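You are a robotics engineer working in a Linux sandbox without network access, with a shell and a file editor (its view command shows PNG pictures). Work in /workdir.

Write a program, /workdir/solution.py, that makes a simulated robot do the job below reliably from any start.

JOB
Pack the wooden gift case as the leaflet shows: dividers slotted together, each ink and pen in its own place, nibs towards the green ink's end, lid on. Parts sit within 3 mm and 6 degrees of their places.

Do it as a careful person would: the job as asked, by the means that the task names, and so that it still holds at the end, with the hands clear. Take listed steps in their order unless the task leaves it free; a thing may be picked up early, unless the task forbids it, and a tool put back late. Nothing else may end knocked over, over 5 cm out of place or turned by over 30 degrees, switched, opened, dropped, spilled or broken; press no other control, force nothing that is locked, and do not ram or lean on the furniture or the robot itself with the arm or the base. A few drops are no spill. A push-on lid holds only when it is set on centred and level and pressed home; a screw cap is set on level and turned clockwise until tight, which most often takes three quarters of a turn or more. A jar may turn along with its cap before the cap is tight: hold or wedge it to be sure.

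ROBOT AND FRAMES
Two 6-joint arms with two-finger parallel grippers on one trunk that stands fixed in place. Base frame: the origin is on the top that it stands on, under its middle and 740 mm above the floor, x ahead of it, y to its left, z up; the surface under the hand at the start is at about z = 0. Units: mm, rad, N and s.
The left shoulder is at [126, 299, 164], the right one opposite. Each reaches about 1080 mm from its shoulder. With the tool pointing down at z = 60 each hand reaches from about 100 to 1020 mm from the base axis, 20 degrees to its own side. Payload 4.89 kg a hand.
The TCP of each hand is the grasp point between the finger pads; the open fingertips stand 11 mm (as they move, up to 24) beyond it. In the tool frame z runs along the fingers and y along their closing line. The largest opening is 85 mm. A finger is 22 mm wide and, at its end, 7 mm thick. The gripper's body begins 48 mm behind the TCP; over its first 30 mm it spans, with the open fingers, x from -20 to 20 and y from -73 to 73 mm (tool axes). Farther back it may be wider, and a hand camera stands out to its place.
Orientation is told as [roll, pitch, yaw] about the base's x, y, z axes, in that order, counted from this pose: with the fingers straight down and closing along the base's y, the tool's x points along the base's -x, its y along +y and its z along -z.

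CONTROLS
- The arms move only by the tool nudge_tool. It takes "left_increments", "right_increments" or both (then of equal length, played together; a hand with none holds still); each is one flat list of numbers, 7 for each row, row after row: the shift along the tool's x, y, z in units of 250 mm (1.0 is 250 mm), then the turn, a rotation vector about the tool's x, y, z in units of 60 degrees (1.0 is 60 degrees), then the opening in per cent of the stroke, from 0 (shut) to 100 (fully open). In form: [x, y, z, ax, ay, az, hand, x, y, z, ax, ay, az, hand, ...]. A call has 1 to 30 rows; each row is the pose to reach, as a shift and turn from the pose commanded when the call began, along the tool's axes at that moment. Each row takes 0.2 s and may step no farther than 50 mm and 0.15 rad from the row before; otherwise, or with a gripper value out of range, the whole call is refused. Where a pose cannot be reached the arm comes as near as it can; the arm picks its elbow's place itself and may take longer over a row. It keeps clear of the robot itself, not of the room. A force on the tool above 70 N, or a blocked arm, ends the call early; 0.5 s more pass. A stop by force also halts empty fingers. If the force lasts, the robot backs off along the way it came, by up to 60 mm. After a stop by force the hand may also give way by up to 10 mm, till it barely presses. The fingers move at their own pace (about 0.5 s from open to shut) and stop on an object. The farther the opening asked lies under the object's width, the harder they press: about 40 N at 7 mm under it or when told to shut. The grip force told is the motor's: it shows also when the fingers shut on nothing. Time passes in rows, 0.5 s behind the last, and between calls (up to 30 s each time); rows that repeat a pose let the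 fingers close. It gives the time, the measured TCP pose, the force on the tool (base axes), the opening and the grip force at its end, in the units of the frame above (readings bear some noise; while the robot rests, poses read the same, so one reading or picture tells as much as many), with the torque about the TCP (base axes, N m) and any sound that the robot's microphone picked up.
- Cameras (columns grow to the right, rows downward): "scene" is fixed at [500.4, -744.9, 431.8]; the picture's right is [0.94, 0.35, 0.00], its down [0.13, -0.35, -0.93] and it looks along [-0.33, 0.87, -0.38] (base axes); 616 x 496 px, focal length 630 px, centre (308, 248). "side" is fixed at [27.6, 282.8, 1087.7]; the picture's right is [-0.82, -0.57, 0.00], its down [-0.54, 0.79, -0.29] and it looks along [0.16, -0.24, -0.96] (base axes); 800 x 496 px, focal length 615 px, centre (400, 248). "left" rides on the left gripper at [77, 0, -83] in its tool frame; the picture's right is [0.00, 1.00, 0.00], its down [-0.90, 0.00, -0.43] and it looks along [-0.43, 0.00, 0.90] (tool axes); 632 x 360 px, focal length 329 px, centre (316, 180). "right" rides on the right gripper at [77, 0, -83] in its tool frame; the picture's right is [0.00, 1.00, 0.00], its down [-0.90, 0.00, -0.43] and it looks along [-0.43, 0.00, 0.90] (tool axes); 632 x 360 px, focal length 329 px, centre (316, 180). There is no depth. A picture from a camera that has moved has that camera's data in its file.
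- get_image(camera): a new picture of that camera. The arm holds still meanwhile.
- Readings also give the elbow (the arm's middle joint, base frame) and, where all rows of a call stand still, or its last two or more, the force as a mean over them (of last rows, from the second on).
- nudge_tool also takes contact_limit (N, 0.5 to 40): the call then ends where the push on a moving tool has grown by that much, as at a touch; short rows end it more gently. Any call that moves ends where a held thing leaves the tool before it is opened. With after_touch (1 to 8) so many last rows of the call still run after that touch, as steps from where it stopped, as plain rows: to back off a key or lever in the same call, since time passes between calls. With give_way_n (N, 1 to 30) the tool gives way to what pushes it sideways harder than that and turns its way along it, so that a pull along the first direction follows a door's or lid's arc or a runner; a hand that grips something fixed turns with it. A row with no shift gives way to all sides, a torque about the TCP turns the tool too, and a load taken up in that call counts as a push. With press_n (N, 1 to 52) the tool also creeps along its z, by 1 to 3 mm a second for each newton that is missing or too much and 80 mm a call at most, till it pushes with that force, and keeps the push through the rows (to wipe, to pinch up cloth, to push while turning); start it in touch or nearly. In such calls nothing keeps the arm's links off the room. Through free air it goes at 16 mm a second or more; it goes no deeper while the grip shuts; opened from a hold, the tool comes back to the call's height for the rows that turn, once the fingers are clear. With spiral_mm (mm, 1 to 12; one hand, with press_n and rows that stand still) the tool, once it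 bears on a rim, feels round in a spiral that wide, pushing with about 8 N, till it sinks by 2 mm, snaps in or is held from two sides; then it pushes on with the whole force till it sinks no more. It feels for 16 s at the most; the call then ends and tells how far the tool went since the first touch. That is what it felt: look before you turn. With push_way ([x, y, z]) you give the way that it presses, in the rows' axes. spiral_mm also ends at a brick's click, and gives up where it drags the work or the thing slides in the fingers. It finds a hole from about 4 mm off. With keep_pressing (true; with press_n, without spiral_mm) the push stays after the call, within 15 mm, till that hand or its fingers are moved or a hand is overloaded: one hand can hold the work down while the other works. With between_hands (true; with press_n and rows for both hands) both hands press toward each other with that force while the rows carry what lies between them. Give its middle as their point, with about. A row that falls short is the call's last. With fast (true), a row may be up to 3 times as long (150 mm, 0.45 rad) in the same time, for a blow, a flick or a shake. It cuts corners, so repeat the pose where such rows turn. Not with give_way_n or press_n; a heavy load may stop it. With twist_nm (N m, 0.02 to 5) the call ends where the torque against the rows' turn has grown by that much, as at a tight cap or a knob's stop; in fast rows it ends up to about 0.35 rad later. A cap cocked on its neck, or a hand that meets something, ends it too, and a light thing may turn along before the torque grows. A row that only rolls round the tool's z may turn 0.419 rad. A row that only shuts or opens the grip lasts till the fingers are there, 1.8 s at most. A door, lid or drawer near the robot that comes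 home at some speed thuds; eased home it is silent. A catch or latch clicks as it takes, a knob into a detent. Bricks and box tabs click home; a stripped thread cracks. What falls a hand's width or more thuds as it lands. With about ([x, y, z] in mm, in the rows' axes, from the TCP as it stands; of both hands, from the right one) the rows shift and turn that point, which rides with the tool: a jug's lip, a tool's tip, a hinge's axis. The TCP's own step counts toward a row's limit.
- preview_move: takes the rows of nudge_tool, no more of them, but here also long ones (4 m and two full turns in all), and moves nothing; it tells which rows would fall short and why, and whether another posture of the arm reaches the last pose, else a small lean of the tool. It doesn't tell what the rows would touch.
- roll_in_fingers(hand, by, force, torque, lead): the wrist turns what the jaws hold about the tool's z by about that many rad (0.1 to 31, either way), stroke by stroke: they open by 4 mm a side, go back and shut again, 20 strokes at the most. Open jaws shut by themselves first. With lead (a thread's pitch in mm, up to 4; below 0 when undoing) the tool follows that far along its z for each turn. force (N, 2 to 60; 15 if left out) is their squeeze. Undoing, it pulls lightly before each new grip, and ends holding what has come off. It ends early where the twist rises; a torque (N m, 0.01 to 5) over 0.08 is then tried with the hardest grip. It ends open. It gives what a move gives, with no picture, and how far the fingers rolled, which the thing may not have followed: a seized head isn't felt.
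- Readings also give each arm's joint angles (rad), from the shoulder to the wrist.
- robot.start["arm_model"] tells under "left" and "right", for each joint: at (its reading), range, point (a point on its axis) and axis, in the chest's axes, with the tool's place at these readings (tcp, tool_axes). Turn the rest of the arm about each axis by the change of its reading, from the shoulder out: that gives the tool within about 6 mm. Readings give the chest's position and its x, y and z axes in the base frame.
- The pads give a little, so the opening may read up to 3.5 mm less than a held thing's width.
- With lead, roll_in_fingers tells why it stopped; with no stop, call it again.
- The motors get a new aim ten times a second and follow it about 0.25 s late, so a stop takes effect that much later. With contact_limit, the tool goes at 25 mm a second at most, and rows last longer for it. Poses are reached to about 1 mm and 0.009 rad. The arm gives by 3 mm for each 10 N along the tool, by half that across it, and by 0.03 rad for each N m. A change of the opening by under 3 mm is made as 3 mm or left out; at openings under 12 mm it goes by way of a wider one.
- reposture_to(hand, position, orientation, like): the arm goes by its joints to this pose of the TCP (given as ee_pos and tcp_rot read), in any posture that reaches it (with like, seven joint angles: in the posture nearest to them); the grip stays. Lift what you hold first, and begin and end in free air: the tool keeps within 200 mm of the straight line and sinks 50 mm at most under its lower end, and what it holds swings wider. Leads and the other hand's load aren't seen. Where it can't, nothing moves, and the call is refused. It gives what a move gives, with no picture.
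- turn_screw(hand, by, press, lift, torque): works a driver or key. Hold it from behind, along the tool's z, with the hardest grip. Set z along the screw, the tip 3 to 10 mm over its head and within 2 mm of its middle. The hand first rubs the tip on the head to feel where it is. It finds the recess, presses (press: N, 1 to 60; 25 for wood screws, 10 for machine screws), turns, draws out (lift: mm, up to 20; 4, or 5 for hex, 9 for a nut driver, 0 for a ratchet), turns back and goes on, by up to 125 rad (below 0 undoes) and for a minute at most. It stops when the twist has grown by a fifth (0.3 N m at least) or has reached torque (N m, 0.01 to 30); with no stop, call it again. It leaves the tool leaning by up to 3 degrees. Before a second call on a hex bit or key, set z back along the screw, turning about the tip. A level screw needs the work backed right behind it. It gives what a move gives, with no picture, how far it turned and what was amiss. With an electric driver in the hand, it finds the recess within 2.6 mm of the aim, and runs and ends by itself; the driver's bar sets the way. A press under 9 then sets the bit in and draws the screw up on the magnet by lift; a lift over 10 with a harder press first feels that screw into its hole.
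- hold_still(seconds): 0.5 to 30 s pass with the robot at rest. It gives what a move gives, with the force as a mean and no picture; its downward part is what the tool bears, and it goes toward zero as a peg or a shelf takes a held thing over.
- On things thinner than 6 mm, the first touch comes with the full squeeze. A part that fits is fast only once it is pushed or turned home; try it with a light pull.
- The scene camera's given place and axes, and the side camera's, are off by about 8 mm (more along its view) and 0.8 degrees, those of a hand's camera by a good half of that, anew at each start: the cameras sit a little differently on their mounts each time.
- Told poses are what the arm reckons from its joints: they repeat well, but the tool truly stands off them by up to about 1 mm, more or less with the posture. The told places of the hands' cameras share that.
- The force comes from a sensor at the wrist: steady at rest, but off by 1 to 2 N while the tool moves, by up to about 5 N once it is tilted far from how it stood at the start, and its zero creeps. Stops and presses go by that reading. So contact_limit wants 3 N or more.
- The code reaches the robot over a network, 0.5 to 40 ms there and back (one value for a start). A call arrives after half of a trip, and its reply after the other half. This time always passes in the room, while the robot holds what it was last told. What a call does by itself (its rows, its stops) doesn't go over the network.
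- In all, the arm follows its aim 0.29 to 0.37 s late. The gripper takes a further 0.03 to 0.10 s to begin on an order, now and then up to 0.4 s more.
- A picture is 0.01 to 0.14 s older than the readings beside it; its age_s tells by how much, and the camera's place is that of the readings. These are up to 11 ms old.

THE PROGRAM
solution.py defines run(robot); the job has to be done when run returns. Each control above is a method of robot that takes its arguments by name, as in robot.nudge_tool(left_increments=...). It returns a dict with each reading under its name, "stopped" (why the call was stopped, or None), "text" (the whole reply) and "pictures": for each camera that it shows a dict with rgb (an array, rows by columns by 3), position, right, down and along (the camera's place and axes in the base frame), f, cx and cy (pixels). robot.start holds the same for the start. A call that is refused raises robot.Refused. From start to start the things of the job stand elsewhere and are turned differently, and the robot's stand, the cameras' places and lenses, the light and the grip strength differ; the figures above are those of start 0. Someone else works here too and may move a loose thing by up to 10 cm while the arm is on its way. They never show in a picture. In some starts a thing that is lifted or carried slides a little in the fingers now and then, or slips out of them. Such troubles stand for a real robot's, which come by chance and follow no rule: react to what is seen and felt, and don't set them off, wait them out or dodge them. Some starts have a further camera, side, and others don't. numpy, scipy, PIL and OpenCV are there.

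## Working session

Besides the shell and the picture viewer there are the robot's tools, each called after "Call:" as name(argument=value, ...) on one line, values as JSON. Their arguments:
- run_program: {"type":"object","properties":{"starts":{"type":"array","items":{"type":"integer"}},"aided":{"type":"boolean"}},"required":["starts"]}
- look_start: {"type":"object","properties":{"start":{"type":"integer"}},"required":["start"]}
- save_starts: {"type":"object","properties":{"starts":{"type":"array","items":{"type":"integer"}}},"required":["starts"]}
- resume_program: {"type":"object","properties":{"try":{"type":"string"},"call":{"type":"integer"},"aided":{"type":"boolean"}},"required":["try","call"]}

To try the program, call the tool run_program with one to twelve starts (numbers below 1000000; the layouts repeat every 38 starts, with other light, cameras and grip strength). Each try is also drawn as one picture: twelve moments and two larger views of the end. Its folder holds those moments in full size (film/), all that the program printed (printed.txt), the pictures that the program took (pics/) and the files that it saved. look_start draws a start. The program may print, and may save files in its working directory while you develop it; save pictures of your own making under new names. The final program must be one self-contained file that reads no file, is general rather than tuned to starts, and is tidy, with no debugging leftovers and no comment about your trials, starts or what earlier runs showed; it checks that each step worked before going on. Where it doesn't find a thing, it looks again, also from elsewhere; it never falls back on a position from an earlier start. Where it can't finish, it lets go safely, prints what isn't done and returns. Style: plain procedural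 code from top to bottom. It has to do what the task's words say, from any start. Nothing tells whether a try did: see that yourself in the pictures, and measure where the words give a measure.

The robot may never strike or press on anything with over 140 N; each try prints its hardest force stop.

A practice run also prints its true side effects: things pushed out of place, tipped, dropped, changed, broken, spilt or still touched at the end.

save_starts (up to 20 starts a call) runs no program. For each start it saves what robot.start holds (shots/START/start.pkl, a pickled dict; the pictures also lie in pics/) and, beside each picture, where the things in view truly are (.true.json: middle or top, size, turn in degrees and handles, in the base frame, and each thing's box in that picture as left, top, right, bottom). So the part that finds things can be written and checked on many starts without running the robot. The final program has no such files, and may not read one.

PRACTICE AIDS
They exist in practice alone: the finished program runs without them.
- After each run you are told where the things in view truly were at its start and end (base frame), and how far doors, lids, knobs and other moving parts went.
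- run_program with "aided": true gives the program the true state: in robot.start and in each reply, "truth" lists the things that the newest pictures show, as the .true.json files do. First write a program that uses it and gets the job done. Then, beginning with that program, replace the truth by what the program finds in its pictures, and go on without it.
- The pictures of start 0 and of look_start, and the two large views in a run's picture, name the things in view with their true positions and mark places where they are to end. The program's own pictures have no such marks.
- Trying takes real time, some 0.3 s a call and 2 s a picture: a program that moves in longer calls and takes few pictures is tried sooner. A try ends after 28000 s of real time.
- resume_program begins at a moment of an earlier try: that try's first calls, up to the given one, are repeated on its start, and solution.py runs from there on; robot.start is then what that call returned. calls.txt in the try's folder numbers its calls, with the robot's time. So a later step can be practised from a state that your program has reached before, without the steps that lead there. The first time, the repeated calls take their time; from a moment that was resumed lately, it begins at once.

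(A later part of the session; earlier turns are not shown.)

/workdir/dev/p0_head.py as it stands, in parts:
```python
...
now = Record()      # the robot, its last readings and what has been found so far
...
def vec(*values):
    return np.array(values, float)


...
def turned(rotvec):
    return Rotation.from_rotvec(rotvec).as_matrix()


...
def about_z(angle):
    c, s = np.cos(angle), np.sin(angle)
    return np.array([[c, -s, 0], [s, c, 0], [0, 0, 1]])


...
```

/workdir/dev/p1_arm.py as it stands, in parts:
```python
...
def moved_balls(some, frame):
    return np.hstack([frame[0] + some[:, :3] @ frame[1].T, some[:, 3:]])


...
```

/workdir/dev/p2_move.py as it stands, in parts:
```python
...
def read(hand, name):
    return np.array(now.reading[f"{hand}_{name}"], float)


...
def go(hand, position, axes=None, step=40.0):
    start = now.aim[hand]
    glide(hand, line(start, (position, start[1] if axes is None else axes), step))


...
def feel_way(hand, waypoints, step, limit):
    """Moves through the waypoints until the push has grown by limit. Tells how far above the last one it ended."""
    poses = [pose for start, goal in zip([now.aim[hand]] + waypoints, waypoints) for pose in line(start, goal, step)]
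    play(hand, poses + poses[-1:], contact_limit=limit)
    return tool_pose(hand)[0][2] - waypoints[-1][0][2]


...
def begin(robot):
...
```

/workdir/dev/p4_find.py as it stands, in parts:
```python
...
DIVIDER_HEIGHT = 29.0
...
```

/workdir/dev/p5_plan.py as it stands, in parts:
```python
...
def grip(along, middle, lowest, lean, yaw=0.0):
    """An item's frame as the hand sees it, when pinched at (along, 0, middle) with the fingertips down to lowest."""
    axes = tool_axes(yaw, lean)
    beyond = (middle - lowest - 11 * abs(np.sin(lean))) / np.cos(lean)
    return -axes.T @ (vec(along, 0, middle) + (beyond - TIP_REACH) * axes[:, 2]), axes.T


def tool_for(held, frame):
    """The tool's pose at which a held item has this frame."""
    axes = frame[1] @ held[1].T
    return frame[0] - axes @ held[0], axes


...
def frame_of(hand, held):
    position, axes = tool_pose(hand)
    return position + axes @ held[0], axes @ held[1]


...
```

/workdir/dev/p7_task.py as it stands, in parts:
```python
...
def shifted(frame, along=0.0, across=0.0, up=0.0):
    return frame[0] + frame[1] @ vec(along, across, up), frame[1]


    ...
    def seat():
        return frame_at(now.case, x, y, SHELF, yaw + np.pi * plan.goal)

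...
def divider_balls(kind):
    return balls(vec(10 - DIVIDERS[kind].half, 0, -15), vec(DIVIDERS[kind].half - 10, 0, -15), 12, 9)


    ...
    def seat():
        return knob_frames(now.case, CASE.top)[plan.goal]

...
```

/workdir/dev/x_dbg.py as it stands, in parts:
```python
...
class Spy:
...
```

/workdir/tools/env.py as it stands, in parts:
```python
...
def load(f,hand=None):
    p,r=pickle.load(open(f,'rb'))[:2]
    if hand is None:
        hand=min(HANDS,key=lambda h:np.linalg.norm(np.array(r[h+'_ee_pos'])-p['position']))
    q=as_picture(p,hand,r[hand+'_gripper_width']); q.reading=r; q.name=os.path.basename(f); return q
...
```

```bash
cd /workdir && sed -n 120,330p runs/041_start128/calls.txt | cut -c1-150 | awk '{print}' | head -230
```

```text
120 148.7 s nudge_tool
121 148.7 s preview_move
122 151.0 s nudge_tool
123 151.0 s get_image
124 151.1 s preview_move
125 156.2 s nudge_tool
126 157.0 s nudge_tool
127 158.5 s nudge_tool
128 160.6 s nudge_tool
129 162.3 s nudge_tool
130 165.0 s nudge_tool
131 165.0 s preview_move
132 170.1 s nudge_tool
133 170.9 s nudge_tool
134 170.9 s get_image
135 171.0 s preview_move
136 172.5 s nudge_tool
137 176.1 s nudge_tool
138 177.8 s nudge_tool
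139 177.8 s preview_move
140 179.3 s nudge_tool
141 179.3 s get_image
142 180.6 s nudge_tool
143 183.5 s nudge_tool
144 184.9 s nudge_tool
145 186.3 s nudge_tool
146 189.4 s nudge_tool
147 189.4 s preview_move
148 190.9 s nudge_tool
149 194.7 s nudge_tool
150 196.3 s nudge_tool
151 196.4 s preview_move
152 197.8 s nudge_tool
153 197.8 s get_image
154 199.2 s nudge_tool
155 202.0 s nudge_tool
156 203.6 s nudge_tool
157 206.7 s nudge_tool
158 210.0 s nudge_tool
159 210.0 s preview_move
160 211.5 s nudge_tool
161 215.2 s nudge_tool
162 216.9 s nudge_tool
163 216.9 s preview_move
164 218.4 s nudge_tool
165 218.4 s get_image
166 219.7 s nudge_tool
167 222.2 s nudge_tool
168 225.5 s nudge_tool
169 226.8 s nudge_tool
170 226.8 s preview_move
171 231.9 s nudge_tool
172 232.8 s nudge_tool
173 234.2 s nudge_tool
174 238.5 s nudge_tool
175 240.0 s nudge_tool
176 242.3 s nudge_tool
177 243.6 s nudge_tool
178 243.6 s preview_move
179 245.3 s nudge_tool
180 245.3 s get_image
181 245.3 s preview_move
182 248.8 s nudge_tool
183 248.8 s get_image
184 248.8 s preview_move
185 253.9 s nudge_tool
186 255.2 s nudge_tool
187 255.2 s get_image
188 255.9 s preview_move
189 259.4 s nudge_tool
190 260.9 s nudge_tool
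191 262.8 s nudge_tool
192 264.3 s nudge_tool
193 266.9 s nudge_tool
194 267.0 s preview_move
195 272.1 s nudge_tool
196 272.9 s nudge_tool
197 272.9 s get_image
198 273.0 s preview_move
199 274.5 s nudge_tool
200 277.9 s nudge_tool
201 279.6 s nudge_tool
202 279.6 s preview_move
203 281.1 s nudge_tool
204 281.1 s get_image
205 282.4 s nudge_tool
206 285.3 s nudge_tool
207 286.8 s nudge_tool
208 290.3 s nudge_tool
209 293.6 s nudge_tool
210 293.6 s preview_move
211 295.1 s nudge_tool
212 298.9 s nudge_tool
213 300.5 s nudge_tool
214 300.6 s preview_move
215 302.0 s nudge_tool
216 302.1 s get_image
217 303.4 s nudge_tool
218 306.2 s nudge_tool
219 308.1 s nudge_tool
220 311.3 s nudge_tool
221 314.6 s nudge_tool
222 314.6 s preview_move
223 316.1 s nudge_tool
224 319.9 s nudge_tool
225 321.6 s nudge_tool
226 321.6 s preview_move
227 323.1 s nudge_tool
228 323.1 s get_image
229 324.4 s nudge_tool
230 326.9 s nudge_tool
231 330.2 s nudge_tool
232 331.4 s nudge_tool
233 331.5 s preview_move
234 336.5 s nudge_tool
235 337.4 s nudge_tool
236 338.9 s nudge_tool
237 343.1 s nudge_tool
238 344.6 s nudge_tool
239 346.9 s nudge_tool
240 348.2 s nudge_tool
241 348.2 s preview_move
242 349.9 s nudge_tool
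243 349.9 s get_image
244 349.9 s preview_move
245 353.4 s nudge_tool
246 353.4 s get_image
247 353.5 s preview_move
248 358.6 s nudge_tool
249 359.8 s nudge_tool
250 359.8 s get_image
251 369.6 s preview_move
252 373.0 s nudge_tool
253 374.5 s nudge_tool
254 376.6 s nudge_tool
255 378.3 s nudge_tool
256 381.0 s nudge_tool
257 381.0 s preview_move
258 386.1 s nudge_tool
259 386.9 s nudge_tool
260 386.9 s get_image
261 387.0 s preview_move
262 388.5 s nudge_tool
263 392.0 s nudge_tool
264 393.7 s nudge_tool
265 393.7 s preview_move
266 395.2 s nudge_tool
267 395.2 s get_image
268 396.5 s nudge_tool
269 399.4 s nudge_tool
270 400.9 s nudge_tool
271 404.5 s nudge_tool
272 407.8 s nudge_tool
273 407.8 s preview_move
274 409.3 s nudge_tool
275 413.0 s nudge_tool
276 414.7 s nudge_tool
277 414.7 s preview_move
278 416.0 s nudge_tool
279 416.0 s get_image
280 417.3 s nudge_tool
281 420.2 s nudge_tool
282 422.1 s nudge_tool
283 425.2 s nudge_tool
284 428.5 s nudge_tool
285 428.5 s preview_move
286 430.0 s nudge_tool
287 433.8 s nudge_tool
288 435.4 s nudge_tool
289 435.5 s preview_move
290 436.9 s nudge_tool
291 437.0 s get_image
292 438.3 s nudge_tool
293 440.8 s nudge_tool
294 444.1 s nudge_tool
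295 445.4 s nudge_tool
296 445.4 s preview_move
297 450.4 s nudge_tool
298 451.5 s nudge_tool
299 453.0 s nudge_tool
300 457.3 s nudge_tool
301 458.8 s nudge_tool
302 461.1 s nudge_tool
303 462.4 s nudge_tool
304 462.4 s preview_move
305 464.1 s nudge_tool
306 464.1 s get_image
307 464.1 s preview_move
308 467.6 s nudge_tool
309 467.6 s get_image
310 467.6 s preview_move
311 472.7 s nudge_tool
312 474.0 s nudge_tool
313 474.0 s get_image
314 482.2 s preview_move
315 485.7 s nudge_tool
316 487.2 s nudge_tool
317 489.1 s nudge_tool
318 490.5 s nudge_tool
319 493.2 s nudge_tool
320 493.2 s preview_move
321 498.4 s nudge_tool
322 499.5 s nudge_tool
323 499.5 s get_image
324 499.5 s preview_move
325 501.0 s nudge_tool
326 504.6 s nudge_tool
327 506.3 s nudge_tool
328 506.3 s preview_move
329 507.8 s nudge_tool
330 507.8 s get_image
```

```bash
cd /workdir && ls runs/041_start128/pics | grep png | sort -n | awk -F_ '$1>90 && $1<400' | tr '\n' ' ' && python3 - <<'EOF'
import cv2,numpy as np,glob,os
F=sorted(glob.glob('runs/041_start128/pics/*.png'),key=lambda f:int(os.path.basename(f).split('_')[0]))
F=[f for f in F if 120<=int(os.path.basename(f).split('_')[0])<=400]
sel=[123,134,141,153,165,180,183,187,204,216,228,250,267,313,330,342]
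ims=[]
for n in sel:
    f=min(F,key=lambda f:abs(int(os.path.basename(f).split('_')[0])-n))
    im=cv2.imread(f); im=cv2.resize(im,None,fx=.75,fy=.75,interpolation=cv2.INTER_AREA)
    cv2.putText(im,os.path.basename(f),(4,16),0,.6,(0,255,255),2); ims.append(im)
cv2.imwrite('view/a.png',np.vstack([np.hstack(ims[i:i+4]) for i in range(0,16,4)]))
EOF
```

```text
092_right.png 095_right.png 099_right.png 106_left.png 110_left.png 113_left.png 125_left.png 133_left.png 146_left.png 159_left.png 167_left.png 180_left.png 194_left.png 211_left.png 214_left.png 219_left.png 230_left.png 237_left.png 251_left.png 264_left.png 280_left.png 283_left.png 288_left.png 299_left.png 306_left.png 319_left.png 332_left.png 348_left.png 351_left.png 356_left.png 367_left.png 374_left.png 385_left.png 395_left.png 
```

View /workdir/view/a.png

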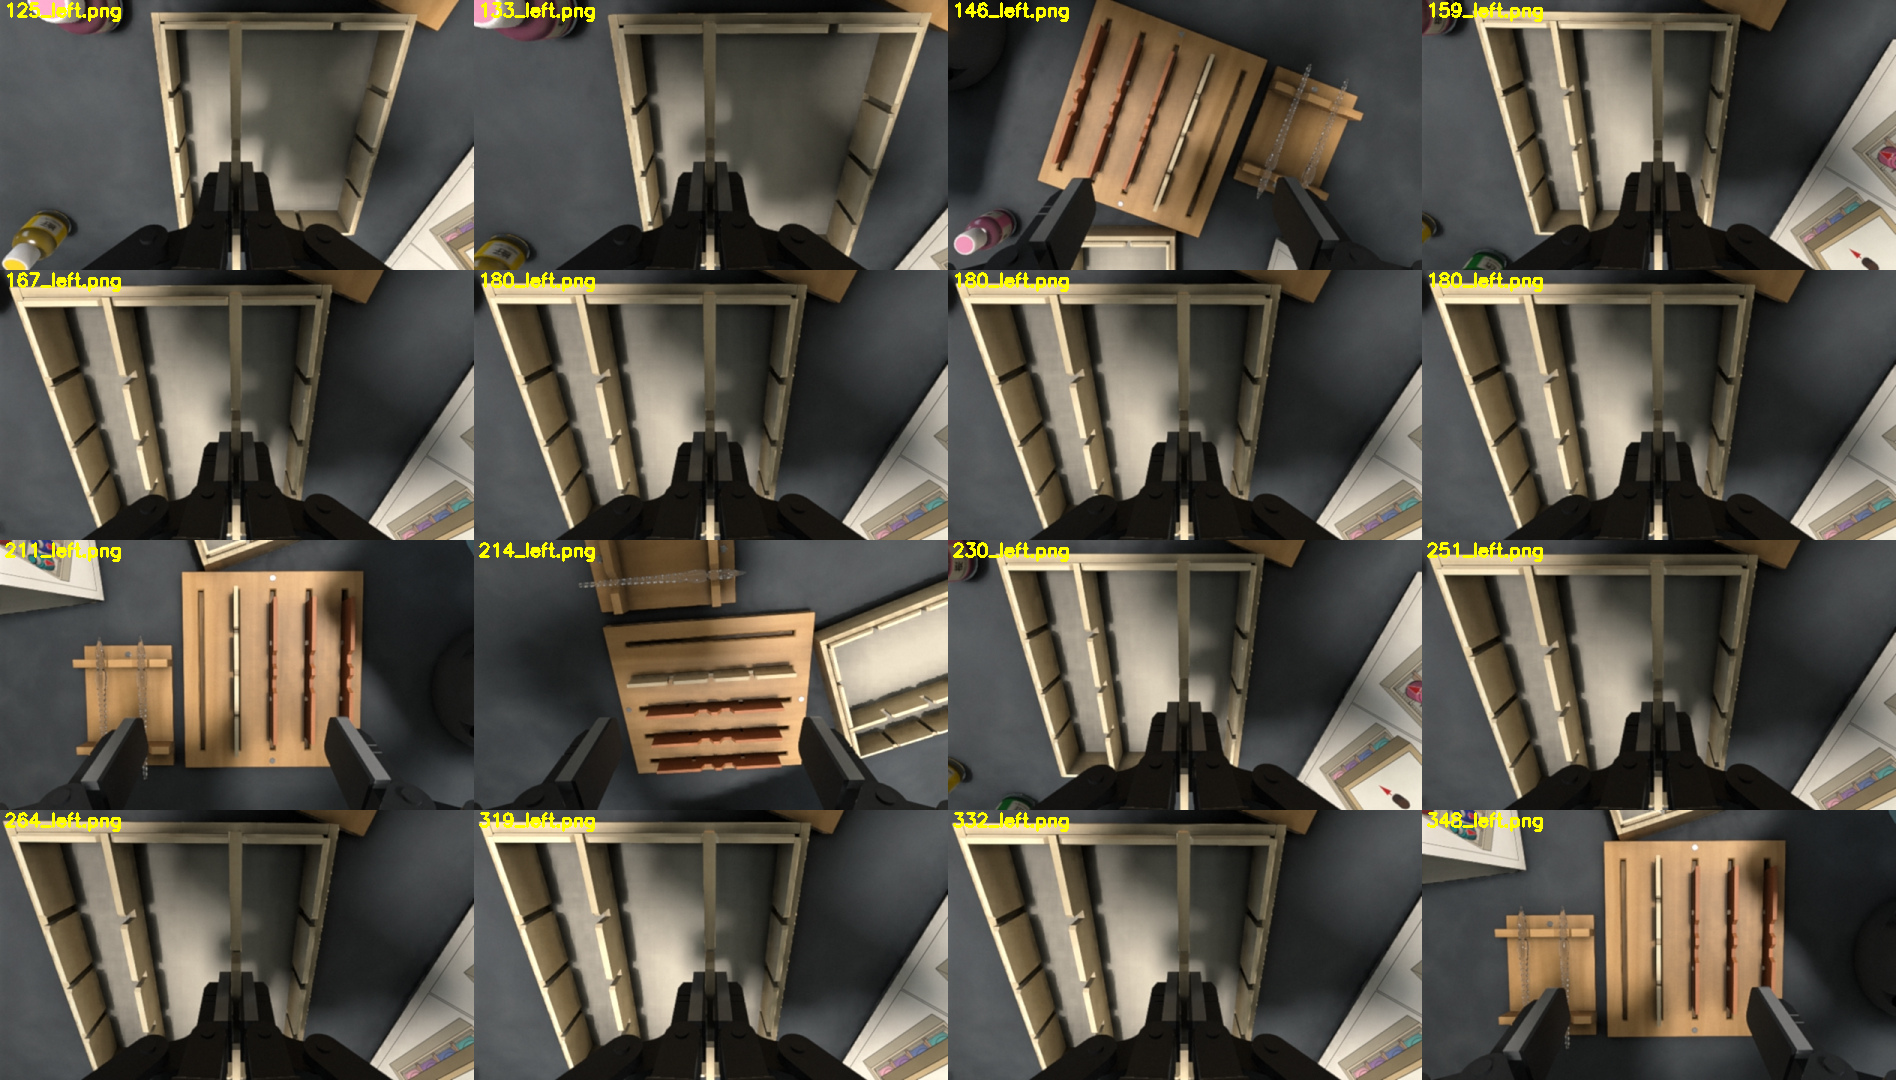

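```bash
cd /workdir && sed -n 330,375p runs/041_start128/calls.txt | tr '\n' ';' ; cat dev/x_dbg.py; cat dev/x_g.py | head -40; cat build.sh; grep -n "def feel_way" -A28 dev/p2_move.py; grep -n "DIVIDERS\b" dev/p4_find.py | head -3; sed -n '/^DIVIDER/,/^def wood_image/p' dev/p4_find.py
```

```text
330 507.8 s get_image;331 509.1 s nudge_tool;332 512.0 s nudge_tool;333 513.6 s nudge_tool;334 518.4 s nudge_tool;335 520.3 s nudge_tool;336 522.6 s nudge_tool;337 523.9 s nudge_tool;338 524.0 s preview_move;339 526.0 s nudge_tool;340 526.0 s get_image;341 526.1 s preview_move;342 531.2 s nudge_tool;343 532.3 s nudge_tool;344 533.7 s nudge_tool;345 535.6 s nudge_tool;346 537.1 s nudge_tool;347 539.8 s nudge_tool;348 539.8 s preview_move;349 542.9 s nudge_tool;350 542.9 s get_image;351 542.9 s preview_move;352 544.6 s nudge_tool;353 548.2 s nudge_tool;354 549.9 s nudge_tool;355 549.9 s preview_move;356 551.6 s nudge_tool;357 551.6 s get_image;358 552.9 s nudge_tool;359 555.8 s nudge_tool;360 557.7 s nudge_tool;361 562.5 s nudge_tool;362 564.0 s nudge_tool;363 566.3 s nudge_tool;364 567.6 s nudge_tool;365 567.6 s preview_move;366 570.1 s nudge_tool;367 570.1 s get_image;368 570.3 s preview_move;369 574.4 s nudge_tool;370 575.9 s nudge_tool;371 577.7 s nudge_tool;372 579.2 s nudge_tool;373 581.9 s nudge_tool;374 581.9 s preview_move;375 585.8 s nudge_tool;
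import pickle, time, json
def log(*a):
    with open('log.txt','a') as f: print(*a,file=f)
class Spy:
    def __init__(s, robot):
        s.r=robot; s.start=robot.start; s.Refused=robot.Refused; s.n=0; s.meta=[]; s.truth={}; s.tag=''; s.loud=False; s.hold=None; s.count_previews=True; s.pv=0
        s.note(robot.start)
    def note(s,r):
        t=r.get('truth')
        if t:
            s.last=t['things'] if isinstance(t,dict) else t
    def watch(s,r,h):
        if not r.get('truth'): return
        if r[h+'_gripper_force']<10: s.hold=None; return
        P=np.array(r[h+'_ee_pos']); R=Rotation.from_euler("xyz",r[h+'_tcp_rot']).as_matrix()@FINGERS_DOWN
        c=[k for k in s.last if 'case' not in k['name'] and 'centre' in k and (s.hold is None or k['name']==s.hold[0])]
        if not c: return
        k=min(c,key=lambda k:np.linalg.norm(np.array(k['centre'])-P)); o=(np.array(k['centre'])-P)@R
        if s.hold is None:
            if np.linalg.norm(o)<45: s.hold=(k['name'],o)
        elif np.linalg.norm(o-s.hold[1])>2.0:
            log(f"  SLID #{s.n} {k['name']} {np.round(o-s.hold[1],1)} tilt {k['tilt']} z {P[2]:.0f} w {r[h+'_gripper_width']}"); s.hold=(k['name'],o)
    def __getattr__(s,name):
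        def call(**k):
            s.n+=name!='preview_move' or s.count_previews
            r=getattr(s.r,name)(**k); s.note(r)
            if name=='nudge_tool': s.watch(r,'left' if 'left_increments' in k else 'right')
            if name=='nudge_tool' and 'out of reach' in r['text']: log('REACH',s.n,r['text'][r['text'].index('out of reach'):][:200].replace('\n',' '))
            if name=='preview_move' and (s.pv<1 or 'row ' in r['text'] and 'short' in r['text']): s.pv+=1; log('PREVIEW',s.n,r['text'][:400].replace('\n',' '))
            if name=='get_image':
                import copy
                state={a:copy.deepcopy(b) for a,b in vars(now).items() if a not in('robot','reading','pictures')}
                s.meta.append(dict(n=s.n,hand=k['camera'],tag=s.tag,reading={a:b for a,b in now.reading.items() if a not in('pictures','truth')},
                                   state=state,truth=getattr(s,'last',None),shot={a:b for a,b in r['pictures'][k['camera']].items() if a!='rgb'}))
                pickle.dump(s.meta,open('meta.pk','wb'))
            elif name=='nudge_tool' and (s.loud or r['stopped'] and 'as was asked' not in r['stopped'] or r.get('sound')):
                h='left' if 'left_increments' in k else 'right'
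                log(f"  #{s.n} {h[0]} p{np.round(r[h+'_ee_pos'],1)} F{np.round(r[h+'_force'],1)} M{np.round(r[h+'_moment'],2)} w{r[h+'_gripper_width']} g{r[h+'_gripper_force']} {(r['stopped'] or '')[:90]} {r.get('sound') or ''}")
            return r
        return call
def say(*a):
    log(f'[{now.robot.n} {now.reading["clock"]:.0f}s]',*[np.round(x,2) if isinstance(x,(np.ndarray,float)) else x for x in a])
def snap(hand,tag):
    old=now.robot.tag; now.robot.tag=tag; p=take_picture(hand); now.robot.tag=old; return p
def restore(robot,d,n):
    robot=Spy(robot); m=[m for m in pickle.load(open(f'/workdir/runs/{d}/meta.pk','rb')) if m['n']<=n][-1]
    vars(now).update(m['state']); now.robot=robot; now.reading=m['reading'] if m['n']==n else robot.start; robot.n=n
    if m['n']!=n: now.aim={h:tool_pose(h) for h in HANDS}
    return robot,m
_watch=Spy.watch
def watch(s,r,h):
    if not r.get('truth') or r[h+'_gripper_force']<10: return
    P=np.array(r[h+'_ee_pos']); R=Rotation.from_euler("xyz",r[h+'_tcp_rot']).as_matrix()@FINGERS_DOWN
    c=[k for k in s.last if 'divider' in k['name'] and 'centre' in k]
    if c:
        k=max(c,key=lambda k:k['centre'][2]); log('      held',k['name'],np.round((np.array(k['centre'])-P)@R,1),k['centre'],k['yaw'],k['tilt'],k['foot_top_z'])
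Spy.watch=watch
_take=take_lying
def take_lying(frame,*a):
    say('frame',frame[0],frame[1].T.ravel(),[(k['name'],k['centre'],k['yaw'],k['tilt'],k['foot_top_z']) for k in getattr(now.robot,'last',[]) if 'divider' in k['name']])
    return _take(frame,*a)
_fit=fingers_fit
def run(robot):
    if robot.start['clock']<300:
        robot,m=restore(robot,'035_start102',139); robot.n=160; robot.loud=True
        now.reading=robot.start; now.aim={h:tool_pose(h) for h in HANDS}; now.parked=dict.fromkeys(HANDS)
        held=grip(79,0,-8,0,0); say(held[0]); now.opening={'left':0,'right':49}
        now.load['left']=moved_balls(balls(vec(-80,0,0),vec(80,0,0),12,9),held); now.taken_from=(vec(347,345,52),tool_axes(0.17))
        succeeds('lay',lay_down,'left',held,vec(92,14.5,2),vec(272,332,35)); say('laid',now.lost_at)
        name,step,*values=STEPS[2]
        for attempt in range(1,8):
            if free_hands(attempt>1) and succeeds(name,step,*values,True): break
    else:
        robot,m=restore(robot,'035_start102',243); robot.n=253; robot.loud=True
        now.reading=robot.start; now.aim={h:tool_pose(h) for h in HANDS}
        now.load=dict.fromkeys(HANDS); now.lost_at=None; now.opening={'left':44,'right':16}; now.parked=dict.fromkeys(HANDS)
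        for step in STEPS[3:6]: say('DONE' if carry_out(*step) else 'FAILED',step[0])
    say('END')
#!/bin/sh
cat dev/p[0-9]*.py dev/x_dbg.py dev/${1:-x_t3}.py > solution.py && python3 -m py_compile solution.py
100:def feel_way(hand, waypoints, step, limit):
101-    """Moves through the waypoints until the push has grown by limit. Tells how far above the last one it ended."""
102-    poses = [pose for start, goal in zip([now.aim[hand]] + waypoints, waypoints) for pose in line(start, goal, step)]
103-    play(hand, poses + poses[-1:], contact_limit=limit)
104-    return tool_pose(hand)[0][2] - waypoints[-1][0][2]
105-
106-
107-def raised(pose, height):
108-    return pose[0] + height * UP, pose[1]
109-
110-
111-def round_the_base(hand, position, axes):
112-    """A pose as the wrist's distance and bearing from the arm's base, height, unwrapped yaw, lean and sway."""
113-    shape = arm_shape(hand, position, axes)
114-    wrist = position - HAND_LENGTH * axes[:, 2] - ARM_BASE[hand]
115-    yaw, lean, sway = tool_angles(axes)
116-    near = shape.heading + SIDE[hand] * shape.joints[5]
117-    return vec(np.hypot(*wrist[:2]), np.arctan2(wrist[1], wrist[0]), position[2], near + wrap(yaw - near), lean, sway)
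118-
119-
120-def arc(hand, first, last, detour, count):
121-    """Poses that swing round the arm's base, with a detour that is widest near the middle."""
122-    poses = []
123-    for share in np.arange(1, count + 1) / count:
124-        radius, bearing, height, *angles = first + share * (last - first) + np.sin(np.pi * share) * detour
125-        axes = tool_axes(*angles)
126-        position = ARM_BASE[hand] + radius * vec(np.cos(bearing), np.sin(bearing), 0) + HAND_LENGTH * axes[:, 2]
127-        poses.append((vec(position[0], position[1], height), axes))
128-    return poses
278:DIVIDERS = {"long": Record(half=89.5, cuts=[(x, 7.5) for x in (-44, 0, 44)], liner=76),
295:    half, image = DIVIDERS[kind].half, top_image(picture, kind)
DIVIDER_HEIGHT = 29.0
DIVIDERS = {"long": Record(half=89.5, cuts=[(x, 7.5) for x in (-44, 0, 44)], liner=76),
            "notched": Record(half=77.5, cuts=[(x, -7.5) for x in (-32, 32)], liner=88)}


def wood_image(picture, kind):
```

```bash
cd /workdir && cp solution.py /tmp/solution_041.py && cat > solution.py <<'EOF'
import numpy as np
def run(robot):
    r = robot.start
    print(r['left_ee_pos'], r['left_tcp_rot'], r['left_force'], r['left_moment'], r['left_gripper_width'], r.get('stopped'))
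    r = robot.get_image(camera='left')
    t = r['truth']; t = t['things'] if isinstance(t, dict) else t
    for k in t:
        if 'case' in k['name'] or 'long' in k['name']:
            print(k['name'], k['centre'], k['yaw'], k['tilt'], k.get('foot_top_z'))
    robot.get_image(camera='scene')
EOF
```

```text
(no output)
```

Call:
resume_program(try="041_start128", call=145, aided=true)

```text
start 128: the program ran to its end; ended at 186 s after 2 calls; force stops 0; side effects: gift long1 is still touched; picture: runs/042_start128/film.png
truly, at the start (base frame, mm): wooden gift case middle [351.0, 171.0, 18.0], turned -69.0 degrees; long divider middle [365.0, 400.0, 19.0], turned -90.0 degrees; long divider middle [405.0, 400.0, 19.0], turned -90.0 degrees; notched divider middle [245.0, 400.0, 19.0], turned -90.0 degrees; notched divider middle [285.0, 400.0, 19.0], turned -90.0 degrees; notched divider middle [325.0, 400.0, 19.0], turned -90.0 degrees; small red ink bottle middle [305.0, -122.0, 26.0], turned -47.0 degrees; small orange ink bottle middle [385.0, -33.0, 26.0], turned 4.0 degrees; small yellow ink bottle middle [179.0, -9.0, 26.0], turned -77.0 degrees; small green ink bottle middle [256.0, -42.0, 26.0], turned -93.0 degrees; small teal ink bottle middle [298.0, -264.0, 26.0], turned 128.0 degrees; small blue ink bottle middle [80.0, -145.0, 26.0], turned 119.0 degrees; small purple ink bottle middle [281.0, -338.0, 26.0], turned 61.0 degrees; small pink ink bottle middle [194.0, 218.0, 26.0], turned -37.0 degrees; blue gift pen middle [468.0, 440.0, 23.0], turned -90.0 degrees; red gift pen middle [512.0, 440.0, 23.0], turned -90.0 degrees
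truly, at the end (base frame, mm): wooden gift case middle [351.0, 172.0, 18.0], turned -70.0 degrees; long divider middle [381.0, 185.0, 45.0], turned 110.0 degrees; long divider middle [321.0, 162.0, 20.0], turned 110.0 degrees; notched divider middle [325.0, 400.0, 19.0], turned -90.0 degrees; small red ink bottle middle [305.0, -122.0, 26.0], turned -47.0 degrees; small orange ink bottle middle [385.0, -33.0, 26.0], turned 4.0 degrees; small yellow ink bottle middle [179.0, -9.0, 26.0], turned -77.0 degrees; small green ink bottle middle [256.0, -42.0, 26.0], turned -93.0 degrees; small teal ink bottle middle [298.0, -264.0, 26.0], turned 128.0 degrees; small blue ink bottle middle [80.0, -145.0, 26.0], turned 119.0 degrees; small purple ink bottle middle [281.0, -338.0, 26.0], turned 61.0 degrees; blue gift pen middle [468.0, 440.0, 23.0], turned -90.0 degrees; red gift pen middle [512.0, 440.0, 23.0], turned -90.0 degrees; window lid middle [508.0, -250.0, 27.0], turned -94.0 degrees; leaflet middle [636.0, 121.0, 133.0], turned -83.0 degrees
[375.3, 201.4, 64.1] [0.0, -0.03, -1.22] [0.4, 0.0, 0.5] [0.01, 0.06, 0.01] 4.0 stopped in row 5 (left hand): the force on the tool changed by as much as was asked; the commanded pose now lies on the row's line, as far along as the tool got
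wooden gift case [351.0, 172.0, 18.0] -70.0 0 [0.0, 35.0]
long divider [381.0, 185.0, 45.0] 110.0 2 [28.0, 62.0]
long divider [321.0, 162.0, 20.0] 110.0 0 [5.0, 34.0]
```

Call:
resume_program(try="041_start128", call=157, aided=true)

```text
start 128: the program ran to its end; ended at 207 s after 2 calls; force stops 0; side effects: gift long1 is still touched; picture: runs/043_start128/film.png
truly, at the start (base frame, mm): wooden gift case middle [351.0, 171.0, 18.0], turned -69.0 degrees; long divider middle [365.0, 400.0, 19.0], turned -90.0 degrees; long divider middle [405.0, 400.0, 19.0], turned -90.0 degrees; notched divider middle [245.0, 400.0, 19.0], turned -90.0 degrees; notched divider middle [285.0, 400.0, 19.0], turned -90.0 degrees; notched divider middle [325.0, 400.0, 19.0], turned -90.0 degrees; small red ink bottle middle [305.0, -122.0, 26.0], turned -47.0 degrees; small orange ink bottle middle [385.0, -33.0, 26.0], turned 4.0 degrees; small yellow ink bottle middle [179.0, -9.0, 26.0], turned -77.0 degrees; small green ink bottle middle [256.0, -42.0, 26.0], turned -93.0 degrees; small teal ink bottle middle [298.0, -264.0, 26.0], turned 128.0 degrees; small blue ink bottle middle [80.0, -145.0, 26.0], turned 119.0 degrees; small purple ink bottle middle [281.0, -338.0, 26.0], turned 61.0 degrees; small pink ink bottle middle [194.0, 218.0, 26.0], turned -37.0 degrees; blue gift pen middle [468.0, 440.0, 23.0], turned -90.0 degrees; red gift pen middle [512.0, 440.0, 23.0], turned -90.0 degrees
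truly, at the end (base frame, mm): wooden gift case middle [351.0, 173.0, 18.0], turned -70.0 degrees; long divider middle [380.0, 188.0, 32.0], turned 110.0 degrees; long divider middle [321.0, 162.0, 20.0], turned 110.0 degrees; notched divider middle [245.0, 400.0, 19.0], turned -90.0 degrees; notched divider middle [285.0, 400.0, 19.0], turned -90.0 degrees; notched divider middle [325.0, 400.0, 19.0], turned -90.0 degrees; small red ink bottle middle [305.0, -122.0, 26.0], turned -47.0 degrees; small orange ink bottle middle [385.0, -33.0, 26.0], turned 4.0 degrees; small teal ink bottle middle [298.0, -264.0, 26.0], turned 128.0 degrees; small blue ink bottle middle [80.0, -145.0, 26.0], turned 119.0 degrees; small purple ink bottle middle [281.0, -338.0, 26.0], turned 61.0 degrees; blue gift pen middle [468.0, 440.0, 23.0], turned -90.0 degrees; red gift pen middle [512.0, 440.0, 23.0], turned -90.0 degrees; window lid middle [508.0, -250.0, 27.0], turned -94.0 degrees; leaflet middle [636.0, 121.0, 133.0], turned -83.0 degrees
[374.6, 203.3, 53.0] [0.002, -0.002, -1.227] [0.7, -0.7, 1.3] [0.12, 0.12, 0.01] 4.0 stopped in row 13 (left hand): the force on the tool changed by as much as was asked; the commanded pose now lies on the row's line, as far along as the tool got
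wooden gift case [351.0, 173.0, 18.0] -70.0 0 [0.0, 35.0]
long divider [380.0, 188.0, 32.0] 110.0 8 [6.0, 58.0]
long divider [321.0, 162.0, 20.0] 110.0 0 [5.0, 34.0]
```

Call:
resume_program(try="041_start128", call=144, aided=true)

```text
start 128: the program ran to its end; ended at 185 s after 2 calls; force stops 0; side effects: gift long1 is still touched; picture: runs/044_start128/film.png
truly, at the start (base frame, mm): wooden gift case middle [351.0, 171.0, 18.0], turned -69.0 degrees; long divider middle [365.0, 400.0, 19.0], turned -90.0 degrees; long divider middle [405.0, 400.0, 19.0], turned -90.0 degrees; notched divider middle [245.0, 400.0, 19.0], turned -90.0 degrees; notched divider middle [285.0, 400.0, 19.0], turned -90.0 degrees; notched divider middle [325.0, 400.0, 19.0], turned -90.0 degrees; small red ink bottle middle [305.0, -122.0, 26.0], turned -47.0 degrees; small orange ink bottle middle [385.0, -33.0, 26.0], turned 4.0 degrees; small yellow ink bottle middle [179.0, -9.0, 26.0], turned -77.0 degrees; small green ink bottle middle [256.0, -42.0, 26.0], turned -93.0 degrees; small teal ink bottle middle [298.0, -264.0, 26.0], turned 128.0 degrees; small blue ink bottle middle [80.0, -145.0, 26.0], turned 119.0 degrees; small purple ink bottle middle [281.0, -338.0, 26.0], turned 61.0 degrees; small pink ink bottle middle [194.0, 218.0, 26.0], turned -37.0 degrees; blue gift pen middle [468.0, 440.0, 23.0], turned -90.0 degrees; red gift pen middle [512.0, 440.0, 23.0], turned -90.0 degrees
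truly, at the end (base frame, mm): wooden gift case middle [351.0, 172.0, 18.0], turned -70.0 degrees; long divider middle [381.0, 185.0, 45.0], turned 110.0 degrees; long divider middle [321.0, 162.0, 20.0], turned 110.0 degrees; notched divider middle [325.0, 400.0, 19.0], turned -90.0 degrees; small red ink bottle middle [305.0, -122.0, 26.0], turned -47.0 degrees; small orange ink bottle middle [385.0, -33.0, 26.0], turned 4.0 degrees; small yellow ink bottle middle [179.0, -9.0, 26.0], turned -77.0 degrees; small green ink bottle middle [256.0, -42.0, 26.0], turned -93.0 degrees; small teal ink bottle middle [298.0, -264.0, 26.0], turned 128.0 degrees; small blue ink bottle middle [80.0, -145.0, 26.0], turned 119.0 degrees; small purple ink bottle middle [281.0, -338.0, 26.0], turned 61.0 degrees; blue gift pen middle [468.0, 440.0, 23.0], turned -90.0 degrees; red gift pen middle [512.0, 440.0, 23.0], turned -90.0 degrees; window lid middle [508.0, -250.0, 27.0], turned -94.0 degrees; leaflet middle [636.0, 121.0, 133.0], turned -83.0 degrees
[375.2, 201.4, 64.1] [0.0, -0.03, -1.22] [-0.6, -0.2, 2.5] [0.07, 0.08, 0.0] 4.0 stopped in row 5 (left hand): the force on the tool changed by as much as was asked; the commanded pose now lies on the row's line, as far along as the tool got
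wooden gift case [351.0, 172.0, 18.0] -70.0 0 [0.0, 35.0]
long divider [381.0, 185.0, 45.0] 110.0 2 [28.0, 62.0]
long divider [321.0, 162.0, 20.0] 110.0 0 [5.0, 34.0]
```

```bash
cd /workdir && grep -n "def begin" -A22 dev/p*.py | cut -d- -f3- | head -40; grep -n "^def play" -A36 dev/p2_move.py | cut -d- -f2-; cat > dev/x_h.py <<'EOF'
def run(robot):
    robot=Spy(robot); begin(robot); hand='left'; now.opening[hand]=0; half=89.5
    held=grip(72-half,-9,-19,0); seat=shifted(frame_of(hand,held),-1.2,0,-34)
    now.load[hand]=moved_balls(divider_balls('long'),held)
    corner=vec(-half,0,-DIVIDER_HEIGHT)
    def pose(inward,height,tilt,near=0,far=0):
        axes=seat[1]@about_z((far-near)/(2*half))@turned([0,-tilt,0])
        return tool_for(held,(seat[0]+seat[1]@(corner+[inward,near,height])-axes@corner,axes))
    for near,far in [(0,0),(0,.5),(0,-.5),(0,1),(0,-1),(0,1.5),(0,-1.5),(0,2.2),(0,-2.2),(0,3),(0,-3)]:
        go(hand,*pose(1.2,34,0,near,far))
        s=feel_way(hand,[pose(1.2,26.5,0,near,far),pose(1.4,20,.036,near,far)],1.3,5)
        print(near,far,'short %.1f'%s,bool(now.reading['stopped']),np.round(read(hand,'force')@seat[1],1),np.round(read(hand,'moment')@seat[1],2))
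        go(hand,*pose(1.2,30,0.02,near,far),step=3)
EOF
./build.sh x_h
```

```text
dev/p2_move.py:176:def begin(robot):
    now.robot, now.reading, now.tall_things, now.mount_fault = robot, robot.start, NOTHING, {}
    now.load, now.low_things = dict.fromkeys(HANDS), LOW_THINGS
    now.bounds, now.busy, now.parked = vec(900, 1100), "left", dict.fromkeys(HANDS)
    now.refused, now.lost_at = {hand: [] for hand in HANDS}, None
    now.aim = {hand: tool_pose(hand) for hand in HANDS}
    now.opening = {hand: 85.0 for hand in HANDS}

44:def play(hand, poses, **options):
    """Runs the hand through these poses, a row each, and tells why it was stopped, if it was."""
    for first in range(0, len(poses), 22):
        path = [now.aim[hand]] + poses[first:first + 22]
        rows = as_rows(path[0], path[1:], now.opening[hand])
        now.reading = now.robot.nudge_tool(**{hand + "_increments": rows}, **options)
        stopped = now.reading["stopped"] or ("out of reach" if "out of reach" in now.reading["text"] else None)
        now.aim[hand] = path[-1]
        if stopped == "out of reach":
            now.refused[hand].append(arm_shape(hand, *tool_pose(hand)).joints)
        if stopped:
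            now.aim[hand] = nearest_on(path, tool_pose(hand)) if "as was asked" in stopped else tool_pose(hand)
        if stopped and "left the tool" in stopped:
            now.reading = now.robot.hold_still(seconds=0.6)     # the fingers have yet to close on nothing
        if now.load[hand] is not None and read(hand, "gripper_width") < 1:
            now.load[hand], now.lost_at = None, tool_pose(hand)[0]
            raise Slipped("it slipped out of the fingers")
        if stopped:
            return stopped
    return None


def mend_aim(hand):
    """The arm stops up to half a step of its drives off its aim; any more than that is a fault of the reckoning."""
    (position, axes), reached = now.aim[hand], tool_pose(hand)
    shift, turn = reached[0] - position, turn_between(axes, reached[1])
    now.aim[hand] = (position + shift - 0.85 * shift.clip(-0.6, 0.6),
                     axes @ turned(turn - 0.85 * turn.clip(-0.005, 0.005)))


def line(start, goal, step=40.0):
    turn = turn_between(start[1], goal[1])
    count = int(max(np.linalg.norm(goal[0] - start[0]) / step, np.linalg.norm(turn) / 0.12)) + 1
    return [(start[0] + (goal[0] - start[0]) * k / count, start[1] @ turned(turn * k / count))
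            for k in range(1, count + 1)]
```

Call:
resume_program(try="041_start128", call=142)

```text
start 128: the program ran to its end; ended at 242 s after 33 calls; force stops 0; side effects: gift long1 is still touched; picture: runs/045_start128/film.png
truly, at the start (base frame, mm): wooden gift case middle [351.0, 171.0, 18.0], turned -69.0 degrees; long divider middle [365.0, 400.0, 19.0], turned -90.0 degrees; long divider middle [405.0, 400.0, 19.0], turned -90.0 degrees; notched divider middle [245.0, 400.0, 19.0], turned -90.0 degrees; notched divider middle [285.0, 400.0, 19.0], turned -90.0 degrees; notched divider middle [325.0, 400.0, 19.0], turned -90.0 degrees; small red ink bottle middle [305.0, -122.0, 26.0], turned -47.0 degrees; small orange ink bottle middle [385.0, -33.0, 26.0], turned 4.0 degrees; small yellow ink bottle middle [179.0, -9.0, 26.0], turned -77.0 degrees; small green ink bottle middle [256.0, -42.0, 26.0], turned -93.0 degrees; small teal ink bottle middle [298.0, -264.0, 26.0], turned 128.0 degrees; small blue ink bottle middle [80.0, -145.0, 26.0], turned 119.0 degrees; small purple ink bottle middle [281.0, -338.0, 26.0], turned 61.0 degrees; small pink ink bottle middle [194.0, 218.0, 26.0], turned -37.0 degrees; blue gift pen middle [468.0, 440.0, 23.0], turned -90.0 degrees; red gift pen middle [512.0, 440.0, 23.0], turned -90.0 degrees
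truly, at the end (base frame, mm): wooden gift case middle [352.0, 171.0, 18.0], turned -70.0 degrees; long divider middle [379.0, 185.0, 52.0], turned 109.0 degrees; long divider middle [321.0, 160.0, 20.0], turned 111.0 degrees; notched divider middle [325.0, 400.0, 19.0], turned -90.0 degrees; small red ink bottle middle [305.0, -122.0, 26.0], turned -47.0 degrees; small orange ink bottle middle [385.0, -33.0, 26.0], turned 4.0 degrees; small yellow ink bottle middle [179.0, -9.0, 26.0], turned -77.0 degrees; small green ink bottle middle [256.0, -42.0, 26.0], turned -93.0 degrees; small teal ink bottle middle [298.0, -264.0, 26.0], turned 128.0 degrees; small blue ink bottle middle [80.0, -145.0, 26.0], turned 119.0 degrees; small purple ink bottle middle [281.0, -338.0, 26.0], turned 61.0 degrees; blue gift pen middle [468.0, 440.0, 23.0], turned -90.0 degrees; red gift pen middle [512.0, 440.0, 23.0], turned -90.0 degrees; window lid middle [508.0, -250.0, 27.0], turned -94.0 degrees; leaflet middle [636.0, 121.0, 133.0], turned -83.0 degrees
0 0 short 1.3 True [ 0.9 -0.3  0.7] [0.05 0.08 0.01]
0 0.5 short 4.1 True [ 0.1  0.5 -0. ] [-0.09 -0.    0.01]
0 -0.5 short 1.3 False [ 0.9 -0.1  2.3] [-0.01  0.07  0.01]
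0 1 short 1.2 False [1.6 0.4 3. ] [-0.09  0.19 -0.01]
0 -1 short 1.3 False [ 1.4 -0.4  3. ] [-0.02  0.24  0.04]
0 1.5 short 1.1 True [1.  0.3 1. ] [-0.04  0.07  0.01]
0 -1.5 short 3.9 True [-0.4  0.7  0.2] [-0.09 -0.06  0.  ]
0 2.2 short 2.0 True [-0.2  0.4  0.7] [-0.07 -0.05  0.02]
0 -2.2 short 2.4 True [0.4 0.8 0.8] [-0.12 -0.02  0.02]
0 3 short 1.9 True [ 0.2 -0.1  0.4] [-0.03 -0.01  0.  ]
0 -3 short 2.0 True [0.5 0.7 0.2] [-0.11  0.05  0.01]
```

```bash
cd /workdir && cat > dev/x_h.py <<'EOF'
def run(robot):
    robot=Spy(robot); begin(robot); hand='left'; now.opening[hand]=0; half=89.5
    held=grip(72-half,-9,-19,0); seat=shifted(frame_of(hand,held),-1.2,0,-34)
    now.load[hand]=moved_balls(divider_balls('long'),held)
    corner=vec(-half,0,-DIVIDER_HEIGHT)
    def truth():
        robot.get_image(camera='left')
        return [(k['centre'],k['yaw'],k['tilt'],k['foot_top_z']) for k in robot.last if 'case' in k['name'] or 'long' in k['name'] and k['centre'][2]>25]
    print('seat',seat[0].round(1),np.degrees(np.arctan2(seat[1][1,0],seat[1][0,0])).round(2),truth())
    def pose(inward,height,tilt,near=0,far=0):
        axes=seat[1]@about_z((far-near)/(2*half))@turned([0,-tilt,0])
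        return tool_for(held,(seat[0]+seat[1]@(corner+[inward,near,height])-axes@corner,axes))
    for inward,near in [(1.4,0),(2.2,0),(3,0),(3.8,0),(0.6,0),(-0.2,0),(1.4,.7),(1.4,-.7),(3,.7),(3,-.7)]:
        go(hand,*pose(inward,34,0,near,near))
        s=feel_way(hand,[pose(inward,26.5,0,near,near),pose(inward,20,.036,near,near),pose(inward,17,.036,near,near)],1.0,5)
        f=frame_of(hand,held); c=(f[0]+f[1]@corner-seat[0])@seat[1]-corner
        print(inward,near,'short %.1f'%(s-3),bool(now.reading['stopped']),np.round(read(hand,'force')@seat[1],1),np.round(read(hand,'moment')@seat[1],2),'corner',c.round(1),truth())
        go(hand,*pose(inward,30,0.02,near,near),step=3)
EOF
./build.sh x_h
```

```text
(no output)
```

Call:
resume_program(try="041_start128", call=142, aided=true)

```text
start 128: the program ran to its end; ended at 248 s after 41 calls; force stops 0; side effects: gift long1 is still touched; picture: runs/046_start128/film.png
truly, at the start (base frame, mm): wooden gift case middle [351.0, 171.0, 18.0], turned -69.0 degrees; long divider middle [365.0, 400.0, 19.0], turned -90.0 degrees; long divider middle [405.0, 400.0, 19.0], turned -90.0 degrees; notched divider middle [245.0, 400.0, 19.0], turned -90.0 degrees; notched divider middle [285.0, 400.0, 19.0], turned -90.0 degrees; notched divider middle [325.0, 400.0, 19.0], turned -90.0 degrees; small red ink bottle middle [305.0, -122.0, 26.0], turned -47.0 degrees; small orange ink bottle middle [385.0, -33.0, 26.0], turned 4.0 degrees; small yellow ink bottle middle [179.0, -9.0, 26.0], turned -77.0 degrees; small green ink bottle middle [256.0, -42.0, 26.0], turned -93.0 degrees; small teal ink bottle middle [298.0, -264.0, 26.0], turned 128.0 degrees; small blue ink bottle middle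 [80.0, -145.0, 26.0], turned 119.0 degrees; small purple ink bottle middle [281.0, -338.0, 26.0], turned 61.0 degrees; small pink ink bottle middle [194.0, 218.0, 26.0], turned -37.0 degrees; blue gift pen middle [468.0, 440.0, 23.0], turned -90.0 degrees; red gift pen middle [512.0, 440.0, 23.0], turned -90.0 degrees
truly, at the end (base frame, mm): wooden gift case middle [350.0, 172.0, 18.0], turned -70.0 degrees; long divider middle [380.0, 183.0, 52.0], turned 110.0 degrees; long divider middle [320.0, 162.0, 20.0], turned 110.0 degrees; notched divider middle [245.0, 400.0, 19.0], turned -90.0 degrees; notched divider middle [285.0, 400.0, 19.0], turned -90.0 degrees; notched divider middle [325.0, 400.0, 19.0], turned -90.0 degrees; small red ink bottle middle [305.0, -122.0, 26.0], turned -47.0 degrees; small orange ink bottle middle [385.0, -33.0, 26.0], turned 4.0 degrees; small teal ink bottle middle [298.0, -264.0, 26.0], turned 128.0 degrees; small blue ink bottle middle [80.0, -145.0, 26.0], turned 119.0 degrees; small purple ink bottle middle [281.0, -338.0, 26.0], turned 61.0 degrees; blue gift pen middle [468.0, 440.0, 23.0], turned -90.0 degrees; red gift pen middle [512.0, 440.0, 23.0], turned -90.0 degrees; window lid middle [508.0, -250.0, 27.0], turned -94.0 degrees; leaflet middle [636.0, 121.0, 133.0], turned -83.0 degrees
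seat [380.5 184.7  35. ] -69.9 [([351.0, 172.0, 18.0], -70.0, 0, [0.0, 35.0]), ([380.0, 185.0, 54.0], 110.0, 0, [40.0, 69.0])]
1.4 0 short 0.5 True [-0.4 -0.3  0.9] [-0.   -0.06  0.02] corner [ 1.5  0.6 21.4] [([351.0, 172.0, 18.0], -70.0, 0, [0.0, 35.0]), ([381.0, 185.0, 44.0], 110.0, 1, [28.0, 60.0])]
2.2 0 short -2.7 False [ 0.6 -0.4  0.4] [ 0.02 -0.01  0.03] corner [ 2.1 -0.2 17.4] [([351.0, 172.0, 18.0], -70.0, 0, [0.0, 35.0]), ([380.0, 184.0, 41.0], 110.0, 2, [24.0, 58.0])]
3 0 short -2.9 False [0.  0.4 0.5] [-0.07 -0.01  0.02] corner [ 2.7  0.2 17.1] [([351.0, 172.0, 18.0], -70.0, 0, [0.0, 35.0]), ([381.0, 184.0, 41.0], 110.0, 2, [24.0, 58.0])]
3.8 0 short -3.3 False [0.8 0.  0.4] [-0.01  0.09  0.01] corner [ 3.6  0.4 16.8] [([351.0, 172.0, 18.0], -70.0, 0, [0.0, 35.0]), ([381.0, 183.0, 40.0], 110.0, 2, [23.0, 57.0])]
0.6 0 short 1.2 True [0.6 0.2 0.4] [-0.04  0.04  0.01] corner [ 1.1  0.6 21.4] [([351.0, 172.0, 18.0], -70.0, 0, [0.0, 35.0]), ([381.0, 185.0, 45.0], 110.0, 1, [28.0, 61.0])]
-0.2 0 short 1.6 True [0.1 0.7 0.7] [-0.11 -0.06  0.03] corner [ 0.3  0.6 22.2] [([351.0, 172.0, 18.0], -70.0, 0, [0.0, 35.0]), ([380.0, 186.0, 45.0], 110.0, 1, [29.0, 61.0])]
1.4 0.7 short 0.6 True [1.5 0.1 1.5] [0.   0.13 0.01] corner [ 1.9  0.7 20.5] [([351.0, 172.0, 18.0], -70.0, 0, [0.0, 35.0]), ([381.0, 184.0, 44.0], 110.0, 2, [27.0, 61.0])]
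1.4 -0.7 short 0.4 True [0.7 0.8 0.6] [-0.1   0.02  0.01] corner [ 1.7 -0.7 20.3] [([350.0, 172.0, 18.0], -70.0, 0, [0.0, 35.0]), ([380.0, 184.0, 44.0], 110.0, 2, [27.0, 61.0])]
3 0.7 short 4.2 True [-0.3  0.4  0.4] [-0.06 -0.05  0.02] corner [ 2.6  0.3 26.1] [([350.0, 172.0, 18.0], -70.0, 0, [0.0, 35.0]), ([381.0, 183.0, 47.0], 110.0, 0, [33.0, 62.0])]
3 -0.7 short -3.0 False [-0.1  0.9  0.6] [-0.14 -0.02  0.02] corner [ 3.4 -0.9 16.9] [([350.0, 172.0, 18.0], -70.0, 0, [0.0, 35.0]), ([380.0, 182.0, 41.0], 110.0, 2, [24.0, 58.0])]
```

```bash
cd /workdir && cat > solution.py <<'EOF'
import numpy as np
def run(robot):
    r = robot.start
    print(r['left_ee_pos'], r['left_tcp_rot'], r['left_force'], r['left_moment'], r['left_gripper_width'], r.get('stopped'))
    r = robot.get_image(camera='left')
    t = r['truth']; t = t['things'] if isinstance(t, dict) else t
    for k in t:
        if 'case' in k['name'] or 'long' in k['name']:
            print(k['name'], k['centre'], k['yaw'], k['tilt'], k.get('foot_top_z'))
EOF
```

```text
(no output)
```

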